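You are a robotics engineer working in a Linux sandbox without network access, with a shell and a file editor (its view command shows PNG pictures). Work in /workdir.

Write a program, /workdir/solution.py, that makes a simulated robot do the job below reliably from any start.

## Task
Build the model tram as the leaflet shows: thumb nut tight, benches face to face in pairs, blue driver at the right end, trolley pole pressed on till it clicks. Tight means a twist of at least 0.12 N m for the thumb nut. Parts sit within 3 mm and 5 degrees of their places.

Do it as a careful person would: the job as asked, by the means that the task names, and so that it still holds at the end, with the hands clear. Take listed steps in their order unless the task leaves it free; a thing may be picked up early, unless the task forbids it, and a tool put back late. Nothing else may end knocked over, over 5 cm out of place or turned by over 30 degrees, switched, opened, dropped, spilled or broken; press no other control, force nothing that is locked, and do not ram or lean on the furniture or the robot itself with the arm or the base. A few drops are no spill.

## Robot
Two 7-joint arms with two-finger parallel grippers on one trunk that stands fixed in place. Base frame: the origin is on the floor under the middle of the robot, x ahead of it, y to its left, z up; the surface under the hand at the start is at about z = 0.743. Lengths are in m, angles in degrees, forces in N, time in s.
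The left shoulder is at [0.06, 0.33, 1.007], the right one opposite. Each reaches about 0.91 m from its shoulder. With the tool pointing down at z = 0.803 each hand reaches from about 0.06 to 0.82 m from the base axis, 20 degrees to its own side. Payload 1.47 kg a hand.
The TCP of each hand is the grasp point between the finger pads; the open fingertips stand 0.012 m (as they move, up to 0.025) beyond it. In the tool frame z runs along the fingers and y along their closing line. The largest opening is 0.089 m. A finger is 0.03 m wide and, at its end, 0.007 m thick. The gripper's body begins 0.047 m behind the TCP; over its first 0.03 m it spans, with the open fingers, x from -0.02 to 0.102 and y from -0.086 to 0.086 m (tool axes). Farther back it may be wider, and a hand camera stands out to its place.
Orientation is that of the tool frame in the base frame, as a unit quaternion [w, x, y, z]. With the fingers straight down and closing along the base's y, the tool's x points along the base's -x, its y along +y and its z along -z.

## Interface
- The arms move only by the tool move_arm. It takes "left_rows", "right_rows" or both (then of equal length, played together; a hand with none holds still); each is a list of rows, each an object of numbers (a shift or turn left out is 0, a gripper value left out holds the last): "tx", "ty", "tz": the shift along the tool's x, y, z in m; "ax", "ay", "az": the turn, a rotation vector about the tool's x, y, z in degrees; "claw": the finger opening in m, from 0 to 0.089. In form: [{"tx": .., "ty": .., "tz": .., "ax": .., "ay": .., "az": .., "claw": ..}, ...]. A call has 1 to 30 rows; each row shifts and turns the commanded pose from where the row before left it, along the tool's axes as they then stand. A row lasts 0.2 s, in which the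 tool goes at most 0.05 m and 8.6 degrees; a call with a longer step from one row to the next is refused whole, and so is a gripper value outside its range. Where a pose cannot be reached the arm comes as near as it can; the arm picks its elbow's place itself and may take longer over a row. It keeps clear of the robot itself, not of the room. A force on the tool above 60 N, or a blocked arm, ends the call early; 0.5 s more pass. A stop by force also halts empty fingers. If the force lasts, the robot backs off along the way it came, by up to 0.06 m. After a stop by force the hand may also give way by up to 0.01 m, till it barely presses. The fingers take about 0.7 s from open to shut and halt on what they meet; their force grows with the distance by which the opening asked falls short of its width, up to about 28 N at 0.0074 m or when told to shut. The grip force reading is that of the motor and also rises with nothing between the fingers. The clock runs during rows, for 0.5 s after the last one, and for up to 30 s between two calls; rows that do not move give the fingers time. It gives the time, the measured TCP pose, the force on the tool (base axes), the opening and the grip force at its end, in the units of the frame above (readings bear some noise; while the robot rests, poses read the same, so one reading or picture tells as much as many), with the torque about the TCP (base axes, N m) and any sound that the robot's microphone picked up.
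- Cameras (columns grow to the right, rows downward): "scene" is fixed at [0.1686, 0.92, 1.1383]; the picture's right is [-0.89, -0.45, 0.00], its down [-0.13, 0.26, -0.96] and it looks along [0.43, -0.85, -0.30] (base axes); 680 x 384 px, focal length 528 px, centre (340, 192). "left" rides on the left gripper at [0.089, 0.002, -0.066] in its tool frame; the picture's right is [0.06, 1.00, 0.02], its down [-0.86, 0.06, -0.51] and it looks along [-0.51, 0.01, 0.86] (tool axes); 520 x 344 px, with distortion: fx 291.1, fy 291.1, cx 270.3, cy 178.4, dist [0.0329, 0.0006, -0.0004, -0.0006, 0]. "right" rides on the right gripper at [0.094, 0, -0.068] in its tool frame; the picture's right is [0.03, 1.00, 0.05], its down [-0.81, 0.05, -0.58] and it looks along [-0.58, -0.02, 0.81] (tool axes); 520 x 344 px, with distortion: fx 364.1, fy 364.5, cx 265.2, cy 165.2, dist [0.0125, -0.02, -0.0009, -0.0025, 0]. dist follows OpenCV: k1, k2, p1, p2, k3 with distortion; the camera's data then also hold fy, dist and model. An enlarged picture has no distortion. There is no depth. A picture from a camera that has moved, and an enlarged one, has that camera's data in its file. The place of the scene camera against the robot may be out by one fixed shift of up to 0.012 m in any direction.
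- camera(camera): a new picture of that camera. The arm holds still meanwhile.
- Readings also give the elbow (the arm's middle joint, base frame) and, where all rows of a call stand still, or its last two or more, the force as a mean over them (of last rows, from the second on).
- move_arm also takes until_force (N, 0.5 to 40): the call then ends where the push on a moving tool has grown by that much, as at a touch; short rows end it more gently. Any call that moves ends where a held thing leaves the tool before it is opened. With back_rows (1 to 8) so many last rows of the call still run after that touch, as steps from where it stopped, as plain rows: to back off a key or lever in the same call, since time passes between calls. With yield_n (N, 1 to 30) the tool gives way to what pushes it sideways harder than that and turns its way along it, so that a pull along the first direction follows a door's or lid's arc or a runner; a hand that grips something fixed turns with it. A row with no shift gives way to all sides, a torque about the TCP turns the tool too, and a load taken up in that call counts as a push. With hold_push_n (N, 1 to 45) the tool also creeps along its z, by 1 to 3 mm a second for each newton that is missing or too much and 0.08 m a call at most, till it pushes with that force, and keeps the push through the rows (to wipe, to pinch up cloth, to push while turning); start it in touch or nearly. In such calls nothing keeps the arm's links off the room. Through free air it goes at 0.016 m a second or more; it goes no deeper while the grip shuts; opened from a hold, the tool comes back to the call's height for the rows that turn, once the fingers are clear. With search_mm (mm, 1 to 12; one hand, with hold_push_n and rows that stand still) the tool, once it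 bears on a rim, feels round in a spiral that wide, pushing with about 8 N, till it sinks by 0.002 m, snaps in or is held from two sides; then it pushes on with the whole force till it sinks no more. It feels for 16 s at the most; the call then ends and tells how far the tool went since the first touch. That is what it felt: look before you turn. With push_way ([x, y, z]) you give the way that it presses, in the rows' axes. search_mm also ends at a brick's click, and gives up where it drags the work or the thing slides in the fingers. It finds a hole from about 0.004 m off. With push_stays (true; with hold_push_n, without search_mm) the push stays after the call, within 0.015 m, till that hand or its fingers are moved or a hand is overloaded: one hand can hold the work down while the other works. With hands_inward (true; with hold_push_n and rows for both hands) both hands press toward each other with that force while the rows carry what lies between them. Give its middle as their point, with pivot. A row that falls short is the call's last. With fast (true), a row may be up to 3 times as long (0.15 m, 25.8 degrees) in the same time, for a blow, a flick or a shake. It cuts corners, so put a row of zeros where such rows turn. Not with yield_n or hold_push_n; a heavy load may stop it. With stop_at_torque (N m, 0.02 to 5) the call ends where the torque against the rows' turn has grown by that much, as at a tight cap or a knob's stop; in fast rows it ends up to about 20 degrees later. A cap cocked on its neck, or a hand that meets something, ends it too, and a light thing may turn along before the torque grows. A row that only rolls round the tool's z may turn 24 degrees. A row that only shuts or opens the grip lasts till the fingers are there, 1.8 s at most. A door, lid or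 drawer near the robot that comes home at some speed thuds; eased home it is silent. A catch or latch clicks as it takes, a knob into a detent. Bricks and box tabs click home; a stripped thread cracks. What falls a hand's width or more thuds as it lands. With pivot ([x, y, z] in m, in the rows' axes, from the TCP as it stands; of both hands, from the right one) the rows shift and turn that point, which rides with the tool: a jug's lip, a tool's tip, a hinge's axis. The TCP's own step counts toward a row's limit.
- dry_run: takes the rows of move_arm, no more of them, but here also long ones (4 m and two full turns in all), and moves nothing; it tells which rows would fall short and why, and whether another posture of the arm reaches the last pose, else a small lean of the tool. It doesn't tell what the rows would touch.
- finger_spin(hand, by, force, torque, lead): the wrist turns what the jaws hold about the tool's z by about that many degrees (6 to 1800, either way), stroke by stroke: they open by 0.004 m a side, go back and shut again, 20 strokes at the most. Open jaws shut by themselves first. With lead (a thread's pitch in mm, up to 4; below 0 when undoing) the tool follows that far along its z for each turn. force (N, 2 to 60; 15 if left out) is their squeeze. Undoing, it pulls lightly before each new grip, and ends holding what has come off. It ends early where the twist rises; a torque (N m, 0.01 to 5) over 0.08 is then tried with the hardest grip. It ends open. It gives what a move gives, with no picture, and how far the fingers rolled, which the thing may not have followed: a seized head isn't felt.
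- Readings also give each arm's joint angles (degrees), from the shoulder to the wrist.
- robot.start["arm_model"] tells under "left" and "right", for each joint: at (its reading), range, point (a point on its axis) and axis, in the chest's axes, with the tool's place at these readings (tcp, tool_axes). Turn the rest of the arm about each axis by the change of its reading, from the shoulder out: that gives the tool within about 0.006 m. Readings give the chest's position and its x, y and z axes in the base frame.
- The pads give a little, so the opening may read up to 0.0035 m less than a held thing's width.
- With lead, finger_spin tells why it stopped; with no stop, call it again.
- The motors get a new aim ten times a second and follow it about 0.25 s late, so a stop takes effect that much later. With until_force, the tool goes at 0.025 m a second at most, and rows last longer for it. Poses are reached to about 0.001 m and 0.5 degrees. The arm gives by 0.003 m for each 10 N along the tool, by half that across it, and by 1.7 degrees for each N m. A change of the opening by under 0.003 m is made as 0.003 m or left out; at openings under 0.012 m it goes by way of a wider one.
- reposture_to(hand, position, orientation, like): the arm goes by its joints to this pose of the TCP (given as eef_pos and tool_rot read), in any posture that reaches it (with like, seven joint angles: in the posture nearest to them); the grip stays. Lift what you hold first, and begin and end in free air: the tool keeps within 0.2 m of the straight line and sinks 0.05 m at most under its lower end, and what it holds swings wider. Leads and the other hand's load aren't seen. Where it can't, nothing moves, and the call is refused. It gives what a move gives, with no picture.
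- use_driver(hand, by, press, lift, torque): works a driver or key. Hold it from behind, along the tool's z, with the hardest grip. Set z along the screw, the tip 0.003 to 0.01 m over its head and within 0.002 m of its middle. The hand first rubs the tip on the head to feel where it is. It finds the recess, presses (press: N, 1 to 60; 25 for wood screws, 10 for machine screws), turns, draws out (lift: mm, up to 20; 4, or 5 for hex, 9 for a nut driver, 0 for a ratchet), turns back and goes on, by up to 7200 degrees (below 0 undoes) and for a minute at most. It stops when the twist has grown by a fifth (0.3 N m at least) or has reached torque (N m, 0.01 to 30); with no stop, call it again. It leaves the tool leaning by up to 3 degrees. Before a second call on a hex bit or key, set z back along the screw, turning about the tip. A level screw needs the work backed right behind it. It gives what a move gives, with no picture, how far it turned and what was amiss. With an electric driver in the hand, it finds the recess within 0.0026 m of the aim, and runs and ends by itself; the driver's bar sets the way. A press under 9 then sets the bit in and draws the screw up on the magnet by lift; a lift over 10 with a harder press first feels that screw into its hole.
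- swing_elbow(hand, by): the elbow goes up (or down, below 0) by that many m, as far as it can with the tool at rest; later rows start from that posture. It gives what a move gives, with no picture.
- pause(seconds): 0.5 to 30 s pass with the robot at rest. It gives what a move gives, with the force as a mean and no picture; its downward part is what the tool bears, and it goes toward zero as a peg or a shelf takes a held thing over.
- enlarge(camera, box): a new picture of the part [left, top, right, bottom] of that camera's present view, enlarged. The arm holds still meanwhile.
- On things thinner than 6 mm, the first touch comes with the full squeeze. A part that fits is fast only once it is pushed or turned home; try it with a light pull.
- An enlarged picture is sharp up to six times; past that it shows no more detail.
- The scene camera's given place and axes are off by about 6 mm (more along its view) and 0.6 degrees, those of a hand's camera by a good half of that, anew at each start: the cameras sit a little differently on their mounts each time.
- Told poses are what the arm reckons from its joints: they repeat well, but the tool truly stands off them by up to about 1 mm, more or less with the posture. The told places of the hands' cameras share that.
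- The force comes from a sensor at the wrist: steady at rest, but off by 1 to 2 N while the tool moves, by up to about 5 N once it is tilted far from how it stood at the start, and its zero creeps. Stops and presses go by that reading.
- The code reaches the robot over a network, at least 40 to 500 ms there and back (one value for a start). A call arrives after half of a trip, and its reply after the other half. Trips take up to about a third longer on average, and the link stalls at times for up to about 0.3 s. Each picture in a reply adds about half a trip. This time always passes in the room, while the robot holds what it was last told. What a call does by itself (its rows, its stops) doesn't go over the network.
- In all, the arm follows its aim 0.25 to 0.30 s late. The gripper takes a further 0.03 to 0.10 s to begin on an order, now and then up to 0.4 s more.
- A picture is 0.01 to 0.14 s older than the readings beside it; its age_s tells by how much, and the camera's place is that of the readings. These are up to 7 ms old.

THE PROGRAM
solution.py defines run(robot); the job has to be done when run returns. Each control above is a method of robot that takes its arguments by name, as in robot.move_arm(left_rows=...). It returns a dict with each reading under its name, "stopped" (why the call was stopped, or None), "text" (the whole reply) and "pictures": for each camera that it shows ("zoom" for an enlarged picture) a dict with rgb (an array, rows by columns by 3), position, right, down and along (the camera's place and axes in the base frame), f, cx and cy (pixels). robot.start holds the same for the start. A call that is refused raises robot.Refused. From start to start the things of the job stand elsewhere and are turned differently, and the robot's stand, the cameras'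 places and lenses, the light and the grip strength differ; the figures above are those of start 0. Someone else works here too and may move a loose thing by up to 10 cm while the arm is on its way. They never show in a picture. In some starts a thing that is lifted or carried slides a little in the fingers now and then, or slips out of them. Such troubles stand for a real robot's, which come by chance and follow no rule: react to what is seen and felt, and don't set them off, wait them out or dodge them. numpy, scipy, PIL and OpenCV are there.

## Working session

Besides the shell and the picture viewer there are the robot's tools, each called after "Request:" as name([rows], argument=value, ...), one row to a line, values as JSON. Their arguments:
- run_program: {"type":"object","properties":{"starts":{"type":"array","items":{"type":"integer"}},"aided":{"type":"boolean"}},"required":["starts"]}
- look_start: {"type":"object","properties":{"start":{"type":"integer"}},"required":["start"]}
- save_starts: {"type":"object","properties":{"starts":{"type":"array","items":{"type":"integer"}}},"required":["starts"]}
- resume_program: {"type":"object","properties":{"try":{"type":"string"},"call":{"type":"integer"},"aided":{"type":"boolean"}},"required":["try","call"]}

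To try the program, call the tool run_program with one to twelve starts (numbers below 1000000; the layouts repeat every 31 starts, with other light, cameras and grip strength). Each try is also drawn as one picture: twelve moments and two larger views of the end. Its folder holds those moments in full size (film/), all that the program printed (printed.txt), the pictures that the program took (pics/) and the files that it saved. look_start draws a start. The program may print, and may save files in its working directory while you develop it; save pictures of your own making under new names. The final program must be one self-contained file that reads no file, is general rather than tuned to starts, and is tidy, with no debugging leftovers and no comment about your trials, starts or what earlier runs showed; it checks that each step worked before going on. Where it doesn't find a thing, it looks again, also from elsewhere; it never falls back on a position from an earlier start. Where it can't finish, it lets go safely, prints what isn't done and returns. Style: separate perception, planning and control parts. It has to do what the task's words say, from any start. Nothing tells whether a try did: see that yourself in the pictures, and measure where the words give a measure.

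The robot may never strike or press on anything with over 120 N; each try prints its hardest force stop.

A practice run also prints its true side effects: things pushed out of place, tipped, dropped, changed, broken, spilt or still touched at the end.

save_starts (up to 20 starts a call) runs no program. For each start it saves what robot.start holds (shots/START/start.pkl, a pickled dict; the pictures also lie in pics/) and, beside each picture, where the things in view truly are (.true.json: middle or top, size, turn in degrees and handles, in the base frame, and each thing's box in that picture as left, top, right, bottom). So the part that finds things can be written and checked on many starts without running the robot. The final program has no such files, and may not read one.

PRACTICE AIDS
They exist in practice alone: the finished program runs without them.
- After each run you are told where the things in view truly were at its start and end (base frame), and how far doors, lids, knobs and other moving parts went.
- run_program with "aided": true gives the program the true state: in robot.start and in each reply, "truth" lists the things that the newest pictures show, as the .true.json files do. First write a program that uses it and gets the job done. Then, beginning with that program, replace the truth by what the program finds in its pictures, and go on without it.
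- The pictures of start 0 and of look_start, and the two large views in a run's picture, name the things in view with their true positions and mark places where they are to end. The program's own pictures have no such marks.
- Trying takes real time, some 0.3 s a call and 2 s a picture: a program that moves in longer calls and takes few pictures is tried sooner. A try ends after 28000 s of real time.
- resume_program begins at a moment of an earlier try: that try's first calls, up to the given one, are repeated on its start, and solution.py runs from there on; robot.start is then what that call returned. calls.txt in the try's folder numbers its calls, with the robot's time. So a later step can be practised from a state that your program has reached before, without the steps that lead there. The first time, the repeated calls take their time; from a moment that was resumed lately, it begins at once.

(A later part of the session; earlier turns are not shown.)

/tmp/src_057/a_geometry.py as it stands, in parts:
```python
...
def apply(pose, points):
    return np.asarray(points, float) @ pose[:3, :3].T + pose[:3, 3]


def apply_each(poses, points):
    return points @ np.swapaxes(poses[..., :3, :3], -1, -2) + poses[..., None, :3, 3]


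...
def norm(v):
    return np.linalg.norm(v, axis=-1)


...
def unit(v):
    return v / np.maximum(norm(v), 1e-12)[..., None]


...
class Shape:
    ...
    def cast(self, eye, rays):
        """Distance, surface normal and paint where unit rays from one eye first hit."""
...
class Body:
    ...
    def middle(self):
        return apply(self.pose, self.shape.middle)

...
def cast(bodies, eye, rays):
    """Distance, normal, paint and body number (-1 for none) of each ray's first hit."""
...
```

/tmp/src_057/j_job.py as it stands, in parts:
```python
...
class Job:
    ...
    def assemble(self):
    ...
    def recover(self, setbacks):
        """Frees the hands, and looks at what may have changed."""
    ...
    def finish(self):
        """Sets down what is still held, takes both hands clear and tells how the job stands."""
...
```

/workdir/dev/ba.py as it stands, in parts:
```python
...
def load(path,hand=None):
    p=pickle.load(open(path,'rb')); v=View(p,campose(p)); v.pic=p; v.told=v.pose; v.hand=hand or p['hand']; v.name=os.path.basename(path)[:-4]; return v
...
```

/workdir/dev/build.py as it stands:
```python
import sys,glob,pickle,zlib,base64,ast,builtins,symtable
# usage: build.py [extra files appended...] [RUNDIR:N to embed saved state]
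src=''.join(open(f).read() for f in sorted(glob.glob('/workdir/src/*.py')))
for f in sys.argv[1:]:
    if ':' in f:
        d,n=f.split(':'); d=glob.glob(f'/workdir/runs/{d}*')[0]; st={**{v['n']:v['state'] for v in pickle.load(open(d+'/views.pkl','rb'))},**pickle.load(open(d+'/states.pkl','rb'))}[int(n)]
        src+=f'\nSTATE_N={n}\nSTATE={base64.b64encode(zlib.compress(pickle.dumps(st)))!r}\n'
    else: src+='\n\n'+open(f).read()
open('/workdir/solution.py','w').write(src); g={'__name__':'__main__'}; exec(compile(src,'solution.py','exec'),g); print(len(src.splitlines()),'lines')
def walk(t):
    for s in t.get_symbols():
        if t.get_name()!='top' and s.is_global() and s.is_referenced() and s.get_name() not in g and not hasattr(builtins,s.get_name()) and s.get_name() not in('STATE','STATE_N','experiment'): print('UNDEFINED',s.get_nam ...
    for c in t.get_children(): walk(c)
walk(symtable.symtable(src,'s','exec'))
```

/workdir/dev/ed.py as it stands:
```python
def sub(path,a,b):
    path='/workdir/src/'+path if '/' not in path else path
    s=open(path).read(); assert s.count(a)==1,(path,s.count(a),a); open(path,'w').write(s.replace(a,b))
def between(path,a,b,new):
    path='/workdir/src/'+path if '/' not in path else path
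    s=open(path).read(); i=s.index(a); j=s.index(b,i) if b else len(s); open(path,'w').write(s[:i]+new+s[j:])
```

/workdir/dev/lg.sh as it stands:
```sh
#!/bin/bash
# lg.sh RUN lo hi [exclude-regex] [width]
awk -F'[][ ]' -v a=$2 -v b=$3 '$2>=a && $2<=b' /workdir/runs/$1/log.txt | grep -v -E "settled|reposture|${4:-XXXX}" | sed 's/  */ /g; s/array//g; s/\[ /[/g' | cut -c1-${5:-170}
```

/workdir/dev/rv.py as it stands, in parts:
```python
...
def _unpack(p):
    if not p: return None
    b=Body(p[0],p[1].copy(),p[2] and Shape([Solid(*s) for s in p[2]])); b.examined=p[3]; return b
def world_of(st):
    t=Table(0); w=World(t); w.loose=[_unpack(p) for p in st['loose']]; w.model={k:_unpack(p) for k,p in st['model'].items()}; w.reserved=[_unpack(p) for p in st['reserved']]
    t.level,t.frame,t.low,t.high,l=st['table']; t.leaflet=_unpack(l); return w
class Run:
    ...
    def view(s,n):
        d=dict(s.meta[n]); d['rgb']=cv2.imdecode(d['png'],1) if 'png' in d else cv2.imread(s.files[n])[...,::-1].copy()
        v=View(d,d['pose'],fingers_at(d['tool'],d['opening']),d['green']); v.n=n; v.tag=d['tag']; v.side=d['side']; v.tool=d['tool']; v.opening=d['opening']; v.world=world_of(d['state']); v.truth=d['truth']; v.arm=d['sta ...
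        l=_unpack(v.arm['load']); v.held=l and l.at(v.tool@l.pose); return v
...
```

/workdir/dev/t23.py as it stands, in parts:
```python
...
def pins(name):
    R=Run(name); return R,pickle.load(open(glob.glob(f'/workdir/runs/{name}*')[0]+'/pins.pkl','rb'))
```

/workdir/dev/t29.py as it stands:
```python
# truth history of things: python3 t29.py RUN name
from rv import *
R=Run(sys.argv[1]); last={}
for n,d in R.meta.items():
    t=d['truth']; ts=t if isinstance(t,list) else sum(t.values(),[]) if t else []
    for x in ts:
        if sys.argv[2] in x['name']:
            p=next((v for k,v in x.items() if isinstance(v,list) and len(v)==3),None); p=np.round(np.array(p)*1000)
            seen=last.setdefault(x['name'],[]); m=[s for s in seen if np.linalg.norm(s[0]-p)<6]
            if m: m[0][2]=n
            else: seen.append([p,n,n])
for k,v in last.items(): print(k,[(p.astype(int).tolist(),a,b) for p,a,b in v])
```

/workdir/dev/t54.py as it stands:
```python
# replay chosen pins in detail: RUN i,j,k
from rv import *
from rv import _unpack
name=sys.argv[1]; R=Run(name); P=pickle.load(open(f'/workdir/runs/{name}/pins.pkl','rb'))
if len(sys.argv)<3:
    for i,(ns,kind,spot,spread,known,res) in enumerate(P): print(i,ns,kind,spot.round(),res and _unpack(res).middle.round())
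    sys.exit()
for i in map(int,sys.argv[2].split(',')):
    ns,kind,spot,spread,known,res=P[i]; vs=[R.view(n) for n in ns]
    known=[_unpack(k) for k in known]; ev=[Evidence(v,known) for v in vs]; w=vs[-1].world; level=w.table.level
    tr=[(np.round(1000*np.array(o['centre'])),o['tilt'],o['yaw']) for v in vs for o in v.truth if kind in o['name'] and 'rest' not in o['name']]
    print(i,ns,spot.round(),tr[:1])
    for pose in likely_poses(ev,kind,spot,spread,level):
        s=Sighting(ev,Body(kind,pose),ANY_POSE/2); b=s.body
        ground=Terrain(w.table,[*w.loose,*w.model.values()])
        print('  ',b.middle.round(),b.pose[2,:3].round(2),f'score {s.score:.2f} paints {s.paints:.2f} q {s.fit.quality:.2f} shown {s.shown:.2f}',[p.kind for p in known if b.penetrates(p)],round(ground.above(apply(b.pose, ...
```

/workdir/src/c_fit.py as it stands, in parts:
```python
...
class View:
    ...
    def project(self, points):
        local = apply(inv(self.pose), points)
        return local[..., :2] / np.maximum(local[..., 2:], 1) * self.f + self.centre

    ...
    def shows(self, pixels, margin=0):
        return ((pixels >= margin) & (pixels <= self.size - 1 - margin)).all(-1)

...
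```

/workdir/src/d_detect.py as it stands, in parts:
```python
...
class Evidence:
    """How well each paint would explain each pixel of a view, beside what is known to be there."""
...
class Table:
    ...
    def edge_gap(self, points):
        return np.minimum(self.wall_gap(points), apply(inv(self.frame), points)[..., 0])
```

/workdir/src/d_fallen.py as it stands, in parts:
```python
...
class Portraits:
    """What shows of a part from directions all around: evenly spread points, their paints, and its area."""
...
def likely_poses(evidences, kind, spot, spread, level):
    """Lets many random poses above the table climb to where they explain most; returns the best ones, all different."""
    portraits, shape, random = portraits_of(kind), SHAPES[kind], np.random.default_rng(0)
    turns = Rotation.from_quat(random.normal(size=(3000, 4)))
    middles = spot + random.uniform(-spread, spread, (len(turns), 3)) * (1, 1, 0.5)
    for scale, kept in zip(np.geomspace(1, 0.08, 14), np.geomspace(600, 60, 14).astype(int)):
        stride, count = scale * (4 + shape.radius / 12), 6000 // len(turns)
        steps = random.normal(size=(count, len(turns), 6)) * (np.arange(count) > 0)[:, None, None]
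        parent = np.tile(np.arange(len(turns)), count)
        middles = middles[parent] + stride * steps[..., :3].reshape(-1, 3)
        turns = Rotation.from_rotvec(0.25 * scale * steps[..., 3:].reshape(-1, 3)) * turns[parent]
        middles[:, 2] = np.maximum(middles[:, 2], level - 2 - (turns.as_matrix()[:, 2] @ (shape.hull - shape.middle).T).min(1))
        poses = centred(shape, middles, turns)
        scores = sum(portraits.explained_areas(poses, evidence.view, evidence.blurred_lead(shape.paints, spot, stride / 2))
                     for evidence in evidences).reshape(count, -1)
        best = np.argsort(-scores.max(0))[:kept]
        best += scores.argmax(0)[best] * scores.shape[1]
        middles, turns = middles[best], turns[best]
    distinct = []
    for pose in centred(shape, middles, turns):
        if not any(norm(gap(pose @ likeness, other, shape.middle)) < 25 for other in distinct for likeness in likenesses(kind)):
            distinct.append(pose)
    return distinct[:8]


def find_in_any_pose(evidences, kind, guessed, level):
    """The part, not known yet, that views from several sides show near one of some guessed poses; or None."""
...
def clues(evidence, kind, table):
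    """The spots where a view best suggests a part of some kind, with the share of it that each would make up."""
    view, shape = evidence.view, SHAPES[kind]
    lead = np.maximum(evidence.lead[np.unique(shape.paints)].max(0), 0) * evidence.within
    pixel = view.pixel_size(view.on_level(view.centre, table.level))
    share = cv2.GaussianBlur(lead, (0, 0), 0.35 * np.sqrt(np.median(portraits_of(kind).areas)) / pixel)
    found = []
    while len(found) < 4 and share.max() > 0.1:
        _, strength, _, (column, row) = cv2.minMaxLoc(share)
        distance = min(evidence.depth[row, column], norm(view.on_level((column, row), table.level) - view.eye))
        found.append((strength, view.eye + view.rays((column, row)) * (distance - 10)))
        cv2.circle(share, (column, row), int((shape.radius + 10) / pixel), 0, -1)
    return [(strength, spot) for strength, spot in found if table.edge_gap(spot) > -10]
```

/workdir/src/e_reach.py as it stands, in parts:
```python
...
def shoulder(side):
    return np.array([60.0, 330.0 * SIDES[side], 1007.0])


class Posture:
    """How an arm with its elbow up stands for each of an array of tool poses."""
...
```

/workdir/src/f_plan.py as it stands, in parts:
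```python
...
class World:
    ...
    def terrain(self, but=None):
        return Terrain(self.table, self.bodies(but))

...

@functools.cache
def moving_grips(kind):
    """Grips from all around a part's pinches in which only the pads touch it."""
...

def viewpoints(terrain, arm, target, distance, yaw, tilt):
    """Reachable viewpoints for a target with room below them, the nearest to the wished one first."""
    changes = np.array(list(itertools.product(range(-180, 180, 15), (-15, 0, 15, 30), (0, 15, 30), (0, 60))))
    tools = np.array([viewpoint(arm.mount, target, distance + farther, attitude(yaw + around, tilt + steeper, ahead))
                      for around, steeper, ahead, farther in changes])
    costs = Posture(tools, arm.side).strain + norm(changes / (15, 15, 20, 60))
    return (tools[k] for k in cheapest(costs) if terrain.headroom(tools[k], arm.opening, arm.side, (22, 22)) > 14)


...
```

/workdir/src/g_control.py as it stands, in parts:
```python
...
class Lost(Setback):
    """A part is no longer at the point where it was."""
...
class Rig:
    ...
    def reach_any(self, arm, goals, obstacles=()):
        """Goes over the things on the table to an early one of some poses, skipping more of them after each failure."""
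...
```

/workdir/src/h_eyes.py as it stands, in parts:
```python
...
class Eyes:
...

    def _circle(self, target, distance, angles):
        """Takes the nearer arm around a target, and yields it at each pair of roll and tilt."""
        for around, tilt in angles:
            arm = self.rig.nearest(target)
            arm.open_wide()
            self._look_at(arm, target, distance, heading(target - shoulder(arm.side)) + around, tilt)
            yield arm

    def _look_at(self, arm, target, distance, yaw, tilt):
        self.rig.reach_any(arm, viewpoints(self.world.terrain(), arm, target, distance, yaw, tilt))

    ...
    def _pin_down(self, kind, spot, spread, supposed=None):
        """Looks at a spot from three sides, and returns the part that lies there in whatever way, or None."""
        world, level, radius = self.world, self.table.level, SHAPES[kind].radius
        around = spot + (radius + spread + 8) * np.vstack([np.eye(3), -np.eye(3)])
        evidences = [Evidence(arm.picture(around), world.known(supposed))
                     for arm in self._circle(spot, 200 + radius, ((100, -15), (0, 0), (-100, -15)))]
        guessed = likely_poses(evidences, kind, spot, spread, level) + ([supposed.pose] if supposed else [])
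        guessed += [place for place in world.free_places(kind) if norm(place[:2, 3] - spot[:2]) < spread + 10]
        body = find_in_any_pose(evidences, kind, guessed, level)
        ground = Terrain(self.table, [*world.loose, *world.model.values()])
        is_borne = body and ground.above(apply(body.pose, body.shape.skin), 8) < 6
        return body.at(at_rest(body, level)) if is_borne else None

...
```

```bash
cd /workdir/dev && cat > t55.py <<'E'
# replay recorded pins whose spot has the true part nearby; compare variants of explained_areas
from rv import *
from rv import _unpack
import random, solution as S
from multiprocessing import Pool
NAME={'pole':'trolley pole','box':'destination box','nut':'thumb nut'}
def variant(w):
    def explained_areas(self, poses, view, lead):
        toward_eye = (view.eye - apply_each(poses, self.shape.middle[None])) @ poses[:, :3, :3]
        shot = (toward_eye[:, 0] @ self.directions.T).argmax(1)
        points=apply_each(poses, self.points[shot]); pixels = view.project(points)
        column, row = np.moveaxis(np.clip(np.rint(pixels), 0, view.size - 1).astype(int), -1, 0)
        l=lead[self.paints[shot], row, column]
        if w is not None: l=np.where(norm(points-view.eye)<view.depth[row,column]+3,l,w)
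        return (l * view.shows(pixels)).mean(1) * self.areas[shot]
    return explained_areas
def one(j):
    name,i,(ns,kind,spot,spread,known,res)=j
    R=Run(name); vs=[R.view(n) for n in ns]
    known=[_unpack(k) for k in known]; ev=[Evidence(v,known) for v in vs]; w=vs[-1].world; level=w.table.level
    for e in ev: e.view.depth=e.depth
    tr=[1000*np.array(o['centre']) for v in vs for o in v.truth if NAME.get(kind,kind) in o['name']]
    out=[]
    for wv in eval(sys.argv[1]):
        Portraits.explained_areas=variant(wv)
        b=find_in_any_pose(ev,kind,likely_poses(ev,kind,spot,spread,level),level)
        out.append(b and round(min(norm(t-b.middle) for t in tr)))
    return name,i,kind,out
if __name__=='__main__':
    jobs=[]
    for d in sorted(glob.glob('/workdir/runs/*/pins.pkl')):
        name=d.split('/')[-2]
        try: R=Run(name)
        except Exception: continue
        for i,p in enumerate(pickle.load(open(d,'rb'))):
            ns,kind,spot,spread,known,res=p
            if not all(n in R.meta for n in ns): continue
            kn=[_unpack(k) for k in known if k[0] in(kind,'plinth')]
            tr=[1000*np.array(o['centre']) for n in ns for o in (R.meta[n]['truth'] or []) if NAME.get(kind,kind) in o['name']]
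            tr=[t for t in tr if norm((t-spot)[:2])<spread+12 and not any(k.kind==kind and norm(k.middle-t)<8 for k in kn)]
            pl=[k for k in kn if k.kind=='plinth']
            if tr and pl and (np.abs(apply(inv(pl[0].pose),tr[0])[:2])<(160,85)).all() and kind!='plinth': jobs.append((name,i,p))
    print(len(jobs),flush=True)
    with Pool(2) as p: res=[]; [ (res.append(r), len(set(x is not None and x<5 for x in r[3]))>1 and print(r,flush=True)) for r in p.imap(one,jobs[-int(sys.argv[2]):])]
    for k in range(len(res[0][3])): print(k,'good',sum(r[3][k] is not None and r[3][k]<5 for r in res),'bad',sum(r[3][k] is not None and r[3][k]>=5 for r in res),'none',sum(r[3][k] is None for r in res))
    print([r for r in res if not any(x is not None and x<5 for x in r[3])])
E
python3 build.py >/dev/null; cat rv.py | head -30; OMP_NUM_THREADS=1 timeout 570 python3 t55.py "(None,0,-0.2)" 70
```

```text
# run views: from rv import *; R=Run('016'); v=R.view(246); v.world, v.arm
from lib import *
def _unpack(p):
    if not p: return None
    b=Body(p[0],p[1].copy(),p[2] and Shape([Solid(*s) for s in p[2]])); b.examined=p[3]; return b
def world_of(st):
    t=Table(0); w=World(t); w.loose=[_unpack(p) for p in st['loose']]; w.model={k:_unpack(p) for k,p in st['model'].items()}; w.reserved=[_unpack(p) for p in st['reserved']]
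    t.level,t.frame,t.low,t.high,l=st['table']; t.leaflet=_unpack(l); return w
class Run:
    def __init__(s,name):
        s.dir=sorted(glob.glob(f'/workdir/runs/{name}') or glob.glob(f'/workdir/runs/{name}*'))[0]; s.meta={d['n']:d for d in pickle.load(open(s.dir+'/views.pkl','rb'))}; s.states=pickle.load(open(s.dir+'/states.pkl','rb'))
        fs=sorted(glob.glob(s.dir+'/pics/*zoom.png'),key=lambda f:int(os.path.basename(f).split('_')[0])); s.files=dict(zip(s.meta,fs[len(fs)-len(s.meta):]))
        if abs(len(fs)-len(s.meta))>1: print('pictures',len(fs),'views',len(s.meta))
    def view(s,n):
        d=dict(s.meta[n]); d['rgb']=cv2.imdecode(d['png'],1) if 'png' in d else cv2.imread(s.files[n])[...,::-1].copy()
        v=View(d,d['pose'],fingers_at(d['tool'],d['opening']),d['green']); v.n=n; v.tag=d['tag']; v.side=d['side']; v.tool=d['tool']; v.opening=d['opening']; v.world=world_of(d['state']); v.truth=d['truth']; v.arm=d['state']['arms'][v.side]
        l=_unpack(v.arm['load']); v.held=l and l.at(v.tool@l.pose); return v
if __name__=='__main__':
    R=Run(sys.argv[1]); ims=[]; ns=[]
    for a in sys.argv[2:]:
        if '-' in a: lo,hi=map(int,a.split('-')); ns+=[n for n in R.meta if lo<=n<=hi]
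        else: ns.append(int(a))
    for n in ns:
        v=R.view(n); im=overlay(v,[] if os.environ.get('RAW') else [b for b in v.world.bodies()+[v.held] if b and b.kind!='leaflet'],scale=1,text=f'{n} {v.tag} {v.side}')
        k=float(os.environ.get('K',1)); ims.append(cv2.resize(im,None,fx=k,fy=k,interpolation=cv2.INTER_AREA))
    sheet(ims,min(len(ims),int(3/k)))
75
('046_start109', 5, 'passenger', [1, None, 1])
('046_start109', 7, 'passenger', [1, None, 1])
('051_start127', 10, 'cab', [1, 8, 2])
('051_start132', 4, 'cab', [12, 10, 1])
```

```bash
cd /workdir/dev && OMP_NUM_THREADS=1 OPENBLAS_NUM_THREADS=1 python3 t55.py "(None,-0.1,-0.25)" 75 > /tmp/t55.txt 2>&1; cat /tmp/t55.txt
```

```text
Still running in the background as job /tmp/bash_jobs.1000/11488cd28a73 (pid 8821).
```

```bash
cat /tmp/t55.txt
```

```text
75
('046_start109', 5, 'passenger', [1, None, 1])
('051_start127', 10, 'cab', [1, 3, None])
('051_start128', 2, 'cab', [None, 1, None])
('051_start136', 11, 'cab', [None, None, 1])
('057_start141', 0, 'truck', [13, 3, 1])
('062_start141', 2, 'pole', [None, 1, 1])
0 good 44 bad 7 none 24
1 good 46 bad 5 none 24
2 good 46 bad 6 none 23
[('039_start8', 0, 'passenger', [None, None, None]), ('043_start14', 1, 'bench', [9, 9, 10]), ('051_start127', 9, 'side', [None, None, 27]), ('051_start128', 1, 'side', [18, 24, 26]), ('051_start128', 3, 'cab', [None, None, None]), ('051_start129', 8, 'cab', [None, None, None]), ('051_start129', 9, 'cab', [None, None, None]), ('051_start130', 3, 'side', [None, None, None]), ('051_start132', 2, 'side', [None, 16, 22]), ('051_start132', 3, 'cab', [None, None, None]), ('051_start132', 4, 'cab', [12, None, None]), ('051_start135', 6, 'side', [40, None, 30]), ('051_start135', 7, 'cab', [None, 6, None]), ('051_start135', 8, 'cab',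 [None, 11, None]), ('051_start136', 10, 'side', [None, None, None]), ('051_start136', 12, 'cab', [None, None, None]), ('051_start29', 6, 'cab', [None, None, None]), ('051_start94', 1, 'side', [None, None, None]), ('051_start94', 2, 'cab', [None, None, None]), ('051_start94', 3, 'cab', [None, None, None]), ('051_start95', 1, 'side', [17, None, 39]), ('051_start95', 2, 'cab', [None, None, None]), ('051_start95', 3, 'cab', [None, None, None]), ('057_start141', 1, 'wheelset', [None, None, None]), ('057_start141', 5, 'wheelset', [None, None, None]), ('059_start154', 1, 'roof', [None, None, None]), ('062_start141', 43, 'pole', [124, None, None])]
```

```bash
cd /workdir/dev && cat > /tmp/e.py <<'E'
from ed import *
between('d_fallen.py','    def explained_areas','@functools.cache\ndef portraits_of','''    def explained_areas(self, poses, evidence, lead):
        """How much more of a view the part would explain at each pose, given each paint's lead in each pixel."""
        view = evidence.view
        toward_eye = (view.eye - apply_each(poses, self.shape.middle[None])) @ poses[:, :3, :3]
        shot = (toward_eye[:, 0] @ self.directions.T).argmax(1)
        points = apply_each(poses, self.points[shot])
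        pixels = view.project(points)
        column, row = np.moveaxis(np.clip(np.rint(pixels), 0, view.size - 1).astype(int), -1, 0)
        is_in_front = norm(points - view.eye) < evidence.depth[row, column] + 3
        leads = np.where(is_in_front, lead[self.paints[shot], row, column], -0.15)
        return (leads * view.shows(pixels)).mean(1) * self.areas[shot]


''')
sub('d_fallen.py','portraits.explained_areas(poses, evidence.view,','portraits.explained_areas(poses, evidence,')
sub('f_plan.py','''def viewpoints(terrain, arm, target, distance, yaw, tilt):
    """Reachable viewpoints for a target with room below them, the nearest to the wished one first."""''','''def viewpoints(terrain, arm, target, distance, yaw, tilt, screens):
    """Reachable viewpoints with room below them; first come those near the wished one where no screen hides the target."""''')
sub('f_plan.py','''    costs = Posture(tools, arm.side).strain + norm(changes / (15, 15, 20, 60))
''','''    *_, screen = cast(screens, target, unit((tools @ arm.mount)[:, :3, 3] - target))
    costs = Posture(tools, arm.side).strain + norm(changes / (15, 15, 20, 60)) + 3.5 * (screen >= 0)
''')
sub('h_eyes.py','def _circle(self, target, distance, angles):','def _circle(self, target, distance, angles, screens=()):')
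sub('h_eyes.py','shoulder(arm.side)) + around, tilt)','shoulder(arm.side)) + around, tilt, screens)')
sub('h_eyes.py','''    def _look_at(self, arm, target, distance, yaw, tilt):
        self.rig.reach_any(arm, viewpoints(self.world.terrain(), arm, target, distance, yaw, tilt))''','''    def _look_at(self, arm, target, distance, yaw, tilt, screens=()):
        self.rig.reach_any(arm, viewpoints(self.world.terrain(), arm, target, distance, yaw, tilt, screens))''')
sub('h_eyes.py','((100, -15), (0, 0), (-100, -15)))]','((100, -15), (0, 0), (-100, -15)), world.model.values())]')
E
python3 - < /tmp/e.py && python3 build.py && grep -n "def portraits_of" -B4 -A3 ../src/d_fallen.py; cat > /tmp/q.py <<'E'
import sys; sys.path.insert(0,'/workdir/dev')
from rv import *
R=Run('062_start141'); v=R.view(1245); t=v.world.table
print([round(float(t.edge_gap(np.array(p))),1) for p in [(327,0,749),(324,154,749),(335,-222,749),(336,-369,749),(344,-495,749)]])
import collections
c=collections.Counter()
for d in sorted(glob.glob('/workdir/runs/0[56]*/pins.pkl')):
    name=d.split('/')[-2]
    try: R=Run(name)
    except Exception: continue
    for ns,kind,spot,spread,known,res in pickle.load(open(d,'rb')):
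        if ns[-1] in R.meta:
            t=world_of({**R.meta[ns[-1]]['state'],'loose':[],'model':{},'reserved':[]}).table; g=float(t.edge_gap(spot))
            if g<40: print(name,kind,round(g),res is not None,end='; ')
E
python3 /tmp/q.py
```

```text
3239 lines
34-        return (leads * view.shows(pixels)).mean(1) * self.areas[shot]
35-
36-
37-@functools.cache
38:def portraits_of(kind):
39-    return Portraits(kind)
40-
41-
[-9.4, -9.7, -5.3, -6.8, -1.0]
051_start127 side -4 False; 051_start95 cab 2 False; 051_start95 cab 3 False; 051_start95 cab -1 False; 057_start141 wheelset -9 False; 057_start141 wheelset -9 False; 057_start141 wheelset -7 False; 057_start141 wheelset -8 False; 057_start141 wheelset -9 False; 057_start141 wheelset -8 False; 057_start141 wheelset -9 False; 057_start141 wheelset -7 False; 057_start141 wheelset -10 False; 057_start141 wheelset -8 False; 057_start141 wheelset -7 False; 057_start142 bench 37 True; 059_start160 wheelset 20 True; 060_start170 pole 35 False; 060_start170 pole 35 False; 062_start141 pole -10 False; 062_start141 pole -10 False; 062_start141 pole -5 False; 062_start141 pole -9 False; 062_start141 pole -7 False; 062_start141 pole -10 False; 062_start141 pole -8 False; 062_start141 pole -3 False; 062_start141 pole -1 False; 062_start141 pole -8 False; 062_start141 pole -5 False; 062_start141 pole -9 False; 062_start141 pole -8 False; 062_start141 pole -3 False; 062_start141 pole 1 False; 062_start141 pole -10 False; 062_start141 pole -7 False; 062_start141 pole -10 False; 062_start141 pole -9 False; 062_start141 pole -7 False; 062_start141 pole -4 False; 062_start141 pole -8 False; 062_start141 pole -1 False; 
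```

```bash
cd /workdir && sed -i 's/if table.edge_gap(spot) > -10\]/if table.edge_gap(spot) > 3]/' src/d_fallen.py && sed -n '1166,1171p' runs/062_start141/calls.txt && cat > dev/e3.py <<'E'
def experiment(job):
    job.recover([Lost('slipped','pole',np.array([560.,-85,850]))])
    try: job.assemble()
    except GiveUp as e: print('Giving up',e)
    job.finish()
E
python3 dev/build.py dev/log.py dev/e3.py 062_start141:1170
```

```text
1166 2009.1 s move_arm
1167 2010.7 s move_arm
1168 2011.0 s dry_run
1169 2014.7 s move_arm
1170 2014.9 s enlarge
1171 2016.7 s dry_run
3347 lines
```

Request:
resume_program(try="062_start141", call=1170, aided=true)

```text
start 141: the program ran to its end; ended at 2265 s after 154 calls; force stops 0; side effects: none; picture: runs/063_start141/film.png
truly, at the start (base frame, m): cobbled plinth middle [0.605, 0.105, 0.771], turned -89.0 degrees; wheelset middle [0.544, 0.577, 0.75], turned 107.0 degrees; wheelset middle [0.456, -0.32, 0.75], turned -82.0 degrees; tram truck middle [0.392, 0.367, 0.752], turned 108.0 degrees; tram floor middle [0.424, 0.072, 0.743], turned -106.0 degrees; tram bench middle [0.495, -0.206, 0.754], turned -20.0 degrees; tram bench middle [0.461, -0.139, 0.754], turned -23.0 degrees; tram bench middle [0.62, 0.516, 0.754], turned 129.0 degrees; tram bench middle [0.406, -0.233, 0.754], turned 46.0 degrees; driver figure middle [0.462, -0.059, 0.759], turned 147.0 degrees; passenger figure middle [0.39, -0.082, 0.759], turned -122.0 degrees; tram side middle [0.482, 0.353, 0.771], turned -103.0 degrees; tram side middle [0.524, 0.343, 0.771], turned 77.0 degrees; tram cab middle [0.705, 0.089, 0.767], turned -115.0 degrees; tram cab middle [0.445, -0.258, 0.767], turned -4.0 degrees; tram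 roof middle [0.84, 0.343, 0.755], turned -177.0 degrees
truly, at the end (base frame, m): cobbled plinth middle [0.608, 0.104, 0.771], turned -89.0 degrees; tram truck middle [0.609, 0.104, 0.776], turned -89.0 degrees; tram floor middle [0.609, 0.104, 0.787], turned 91.0 degrees; tram bench middle [0.608, 0.128, 0.801], turned 91.0 degrees; passenger figure middle [0.607, 0.178, 0.806], turned -55.0 degrees; tram side middle [0.587, 0.104, 0.814], turned -89.0 degrees; tram side middle [0.63, 0.104, 0.814], turned 91.0 degrees; tram cab middle [0.607, 0.2, 0.814], turned 91.0 degrees; tram cab middle [0.611, 0.009, 0.814], turned -89.0 degrees; tram roof middle [0.608, 0.106, 0.852], turned 91.0 degrees; destination box middle [0.606, 0.2, 0.853], turned 91.0 degrees; destination box middle [0.61, 0.012, 0.853], turned 91.0 degrees; trolley pole middle [0.608, 0.132, 0.884], turned -89.0 degrees; wall holder middle [0.502, 0.348, 0.744], turned -103.0 degrees; pole rest middle [0.684, -0.201, 0.747], turned -95.0 degrees
The tram is built.
```

```bash
cd /workdir && for s in 168 170 174 167 173; do python3 dev/sl.py 060_start$s | cut -c1-1500; done
```

```text
060_start168  |162 R:drive-mv0 |182 L:plint-mv0
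  [190] SETBACK the plinth is not where it was 1
 pin |214 R:plint-mv1 |233 L:wheel |262 R:wheel-mv0 |283 R:wheel |308 L:truck |333 L:floor |354 R:nut 6 p14 6 sk0.32 |464 L:bench |491 R:bench |520 L:bench |549 L:bench |575 R:drive |603 R:passe 4 11 4 {RIM passenger [0. 0. -0.69]} |651 L:side |673 L:side |696 R:cab |726 R:cab-mv0 |744 R:cab {I 10} |797 L:roof |825 R:box SLIP lost {I 1} pin |870 R:box |896 L:box pin |944 R:pole-mv8 |962 R:pole-hand SLIP lost {I 3} pin |1009 R:pole-mv5 pin |1038 R:pole-mv5 pin |1069 R:pole-hand SLIP lost {I 3} pin |1116 R:pole-mv5 pin |1145 R:pole-hand SLIP lost {I 3} pin |1197 R:pole-mv14 SLIP lost {I 3} pin |1246 R:pole-hand sw-3.0 sw-0.2 3 sw-2.2 {LOOSEN trolley pole}
  [1295] SETBACK the trolley pole points aside 1
 {I 1} |1295 L:pole sw0.0 sw0.8 3 sw0.9 p12 snap p20 p1 {I 4}
  [1361] END real 2295 cpu 236 elbow -0.5249 MB 445

060_start170  |191 R:box-mv0 |207 R:plint-mv0 |226 L:wheel |253 R:wheel |280 L:truck-mv0 |301 L:truck |323 L:floor |344 R:nut 6 p14 6 sk-0.54 |450 R:bench |476 R:bench |501 R:bench |526 R:bench-mv0 |545 R:bench |572 R:drive |596 R:passe |632 L:side |658 L:side |681 R:cab |715 R:cab {I 10} |771 L:roof-mv0 |791 L:roof |813 R:box |843 R:box pin-
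  [884] SETBACK the pole is not where it was 1
 pin- pin- pin
  [941] SETBACK there is no way to get at the pole 1
 pin- pin- pin- pin- pin |1067 R:pole-ROUGH pin |1099 R:pole-hand sw-0.3 sw0.3 2 sw-0.7 p12 snap p20 p1 {I 4}
  [1188] END real 2102 cpu 281 elbow -0.4281 MB 482

060_start174  |164 L:box-mv0 |181 L:plint-mv0 |197 L:wheel |221 R:wheel-mv0 |241 R:wheel |266 L:truck |294 L:floor |315 R:nut 6 p14 6 sk0.46 |410 L:bench |435 L:bench |461 L:bench |487 R:bench
  [509] SETBACK the bench 4 met something above its place 1
 pin |543 R:bench |569 R:drive |593 L:passe |634 L:side 3 |657 L:side |680 L:cab |706 L:cab {I 10} |759 L:roof-mv0 |776 L:roof |799 L:box |824 R:box-mv0 lost {I 2} pin |894 R:box-mv0 |910 L:box pin |957 R:pole-mv7 |976 L:pole sw0.4 sw-0.0 3 sw-0.8 snap p1 {I 4}
  [1039] END real 2019 cpu 169 elbow -0.384 MB 414

060_start167  |156 L:plint-mv0 |175 L:wheel |201 L:wheel |226 L:truck |247 L:floor 19 19 20 |280 R:nut 6 p14 6 sk0.16 |383 R:bench |411 R:bench |438 L:bench |467 R:bench-mv0 |487 L:bench |516 R:drive-mv0 |537 L:drive 4 11 {RIM driver [0. 0. 0.]} 4 4 5 12 {RIM driver [0. 0. 0.]} 4 4
  [605] SETBACK the driver does not go in 1
 pin |630 L:drive |655 R:passe |696 L:side |722 L:side |745 L:cab |770 R:cab {I 10} |835 L:roof-mv0 |852 L:roof |873 L:box |900 R:box pin |944 R:pole-mv46 |962 R:pole-hand sw0.6 sw-0.4 8 3 sw1.5 snap p12 p1 {SECOND LOOK right destination box True} {I 4}
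  [1063] END real 1781 cpu 142 elbow -0.4099 MB 430

060_start173  |162 R:floor-mv0 |181 L:plint-mv15 SLIP lost pin |221 L:plint-mv15 |241 R:wheel |268 R:wheel-mv15 pin |297 R:wheel |320 L:truck |346 R:floor SLIP lost pin |379 R:floor-ROUGH
  [389] SETBACK the fingers did not close on the floor 1
 pin |408 R:floor-mv3 pin |437 R:floor |459 R:nut
  [464] SETBACK the nut lies a little differently 1
 |464 R:nut 6 p14 6 sk-1.42 sk-0.18 |590 L:bench |619 R:bench |647 R:bench |673 R:bench-mv0 |689 R:bench |714 R:drive |740 R:passe |777 L:side |799 L:side |822 R:cab |850 R:cab-mv45 |869 R:cab {I 10} |921 L:roof |948 R:box |979 L:box pin |1025 R:pole-mv8 |1042 R:pole-hand sw-0.8 sw-0.0 3 sw-0.7 p12 p20 p28 snap p36 p1 {I 4}
  [1133] END real 2195 cpu 188 elbow -0.4711 MB 434
```

```bash
cd /workdir/dev; python3 t29.py 060_start170 pole; ./lg.sh 060_start170 0 1100 'settled|fit ' 200 | grep -i pole | head -30; python3 t54.py 060_start170; K=0.75 python3 rv.py 060_start170 870-941
```

```text
[177 294s] note pole [388. 133. 746.] -11 [0.18 -0.98 0.11]
[884 1557s] PIN pole [388. 133. 746.] 12 None 0.24
[884 1557s] SETBACK the pole is not where it was 1
[912 1609s] PIN pole [388. 133. 750.] 38 None 0.25
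[925 1635s] PIN pole [573. 91. 747.] 38 None 0.0
[941 1663s] PIN pole [546. 92. 747.] 38 (([576., 45., 792.]), ([-0.79, 0.31, 0.53])) 0.68
[941 1663s] note pole [576. 45. 792.] 46 [-0.79 0.31 0.53]
[941 1663s] SETBACK there is no way to get at the pole 1
[967 1740s] PIN pole [576. 45. 871.] 38 None 0.67
[982 1770s] PIN pole [618. -36. 748.] 38 None 0.61
[1004 1810s] PIN pole [607. -114. 748.] 38 None 0.7
[1027 1853s] PIN pole [613. -68. 748.] 38 None 0.69
[1067 1923s] PIN pole [754. -345. 746.] 38 (([734., -326., 745.]), ([-0.46, -0.06, -0.89])) 0.89
[1067 1923s] note pole [734. -326. 745.] -41 [-0.46 -0.06 -0.89]
[1067 1923s] PLAN trolley pole right pole [734. -326. 745.] cost 6.0 w2.0 lean 0 up [-0.5 -0.1 -0.9] ROUGH
[1082 1962s] note pole [560. -320. 745.] -103 [-0.46 -0.07 -0.89]
[1099 1986s] PIN pole [560. -320. 745.] 12 (([559., -321., 745.]), ([-0.46, -0.06, -0.89])) 0.84
[1099 1986s] PLAN trolley pole right pole [559. -321. 745.] cost 14.3 w2.3 lean 4 up [-0.5 -0.1 -0.9] handover [721. -28. 830.]
0 [876, 880, 884] pole [388. 133. 746.] None
1 [904, 908, 912] pole [388. 133. 750.] None
2 [917, 921, 925] pole [573.  91. 747.] None
3 [933, 937, 941] pole [546.  92. 747.] [576.  45. 792.]
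4 [958, 962, 967] pole [576.  45. 871.] None
5 [974, 978, 982] pole [618. -36. 748.] None
6 [996, 1000, 1004] pole [ 607. -114.  748.] None
7 [1019, 1023, 1027] pole [613. -68. 748.] None
8 [1056, 1062, 1067] pole [ 754. -345.  746.] [ 734. -326.  745.]
9 [1091, 1095, 1099] pole [ 560. -320.  745.] [ 559. -321.  745.]
```

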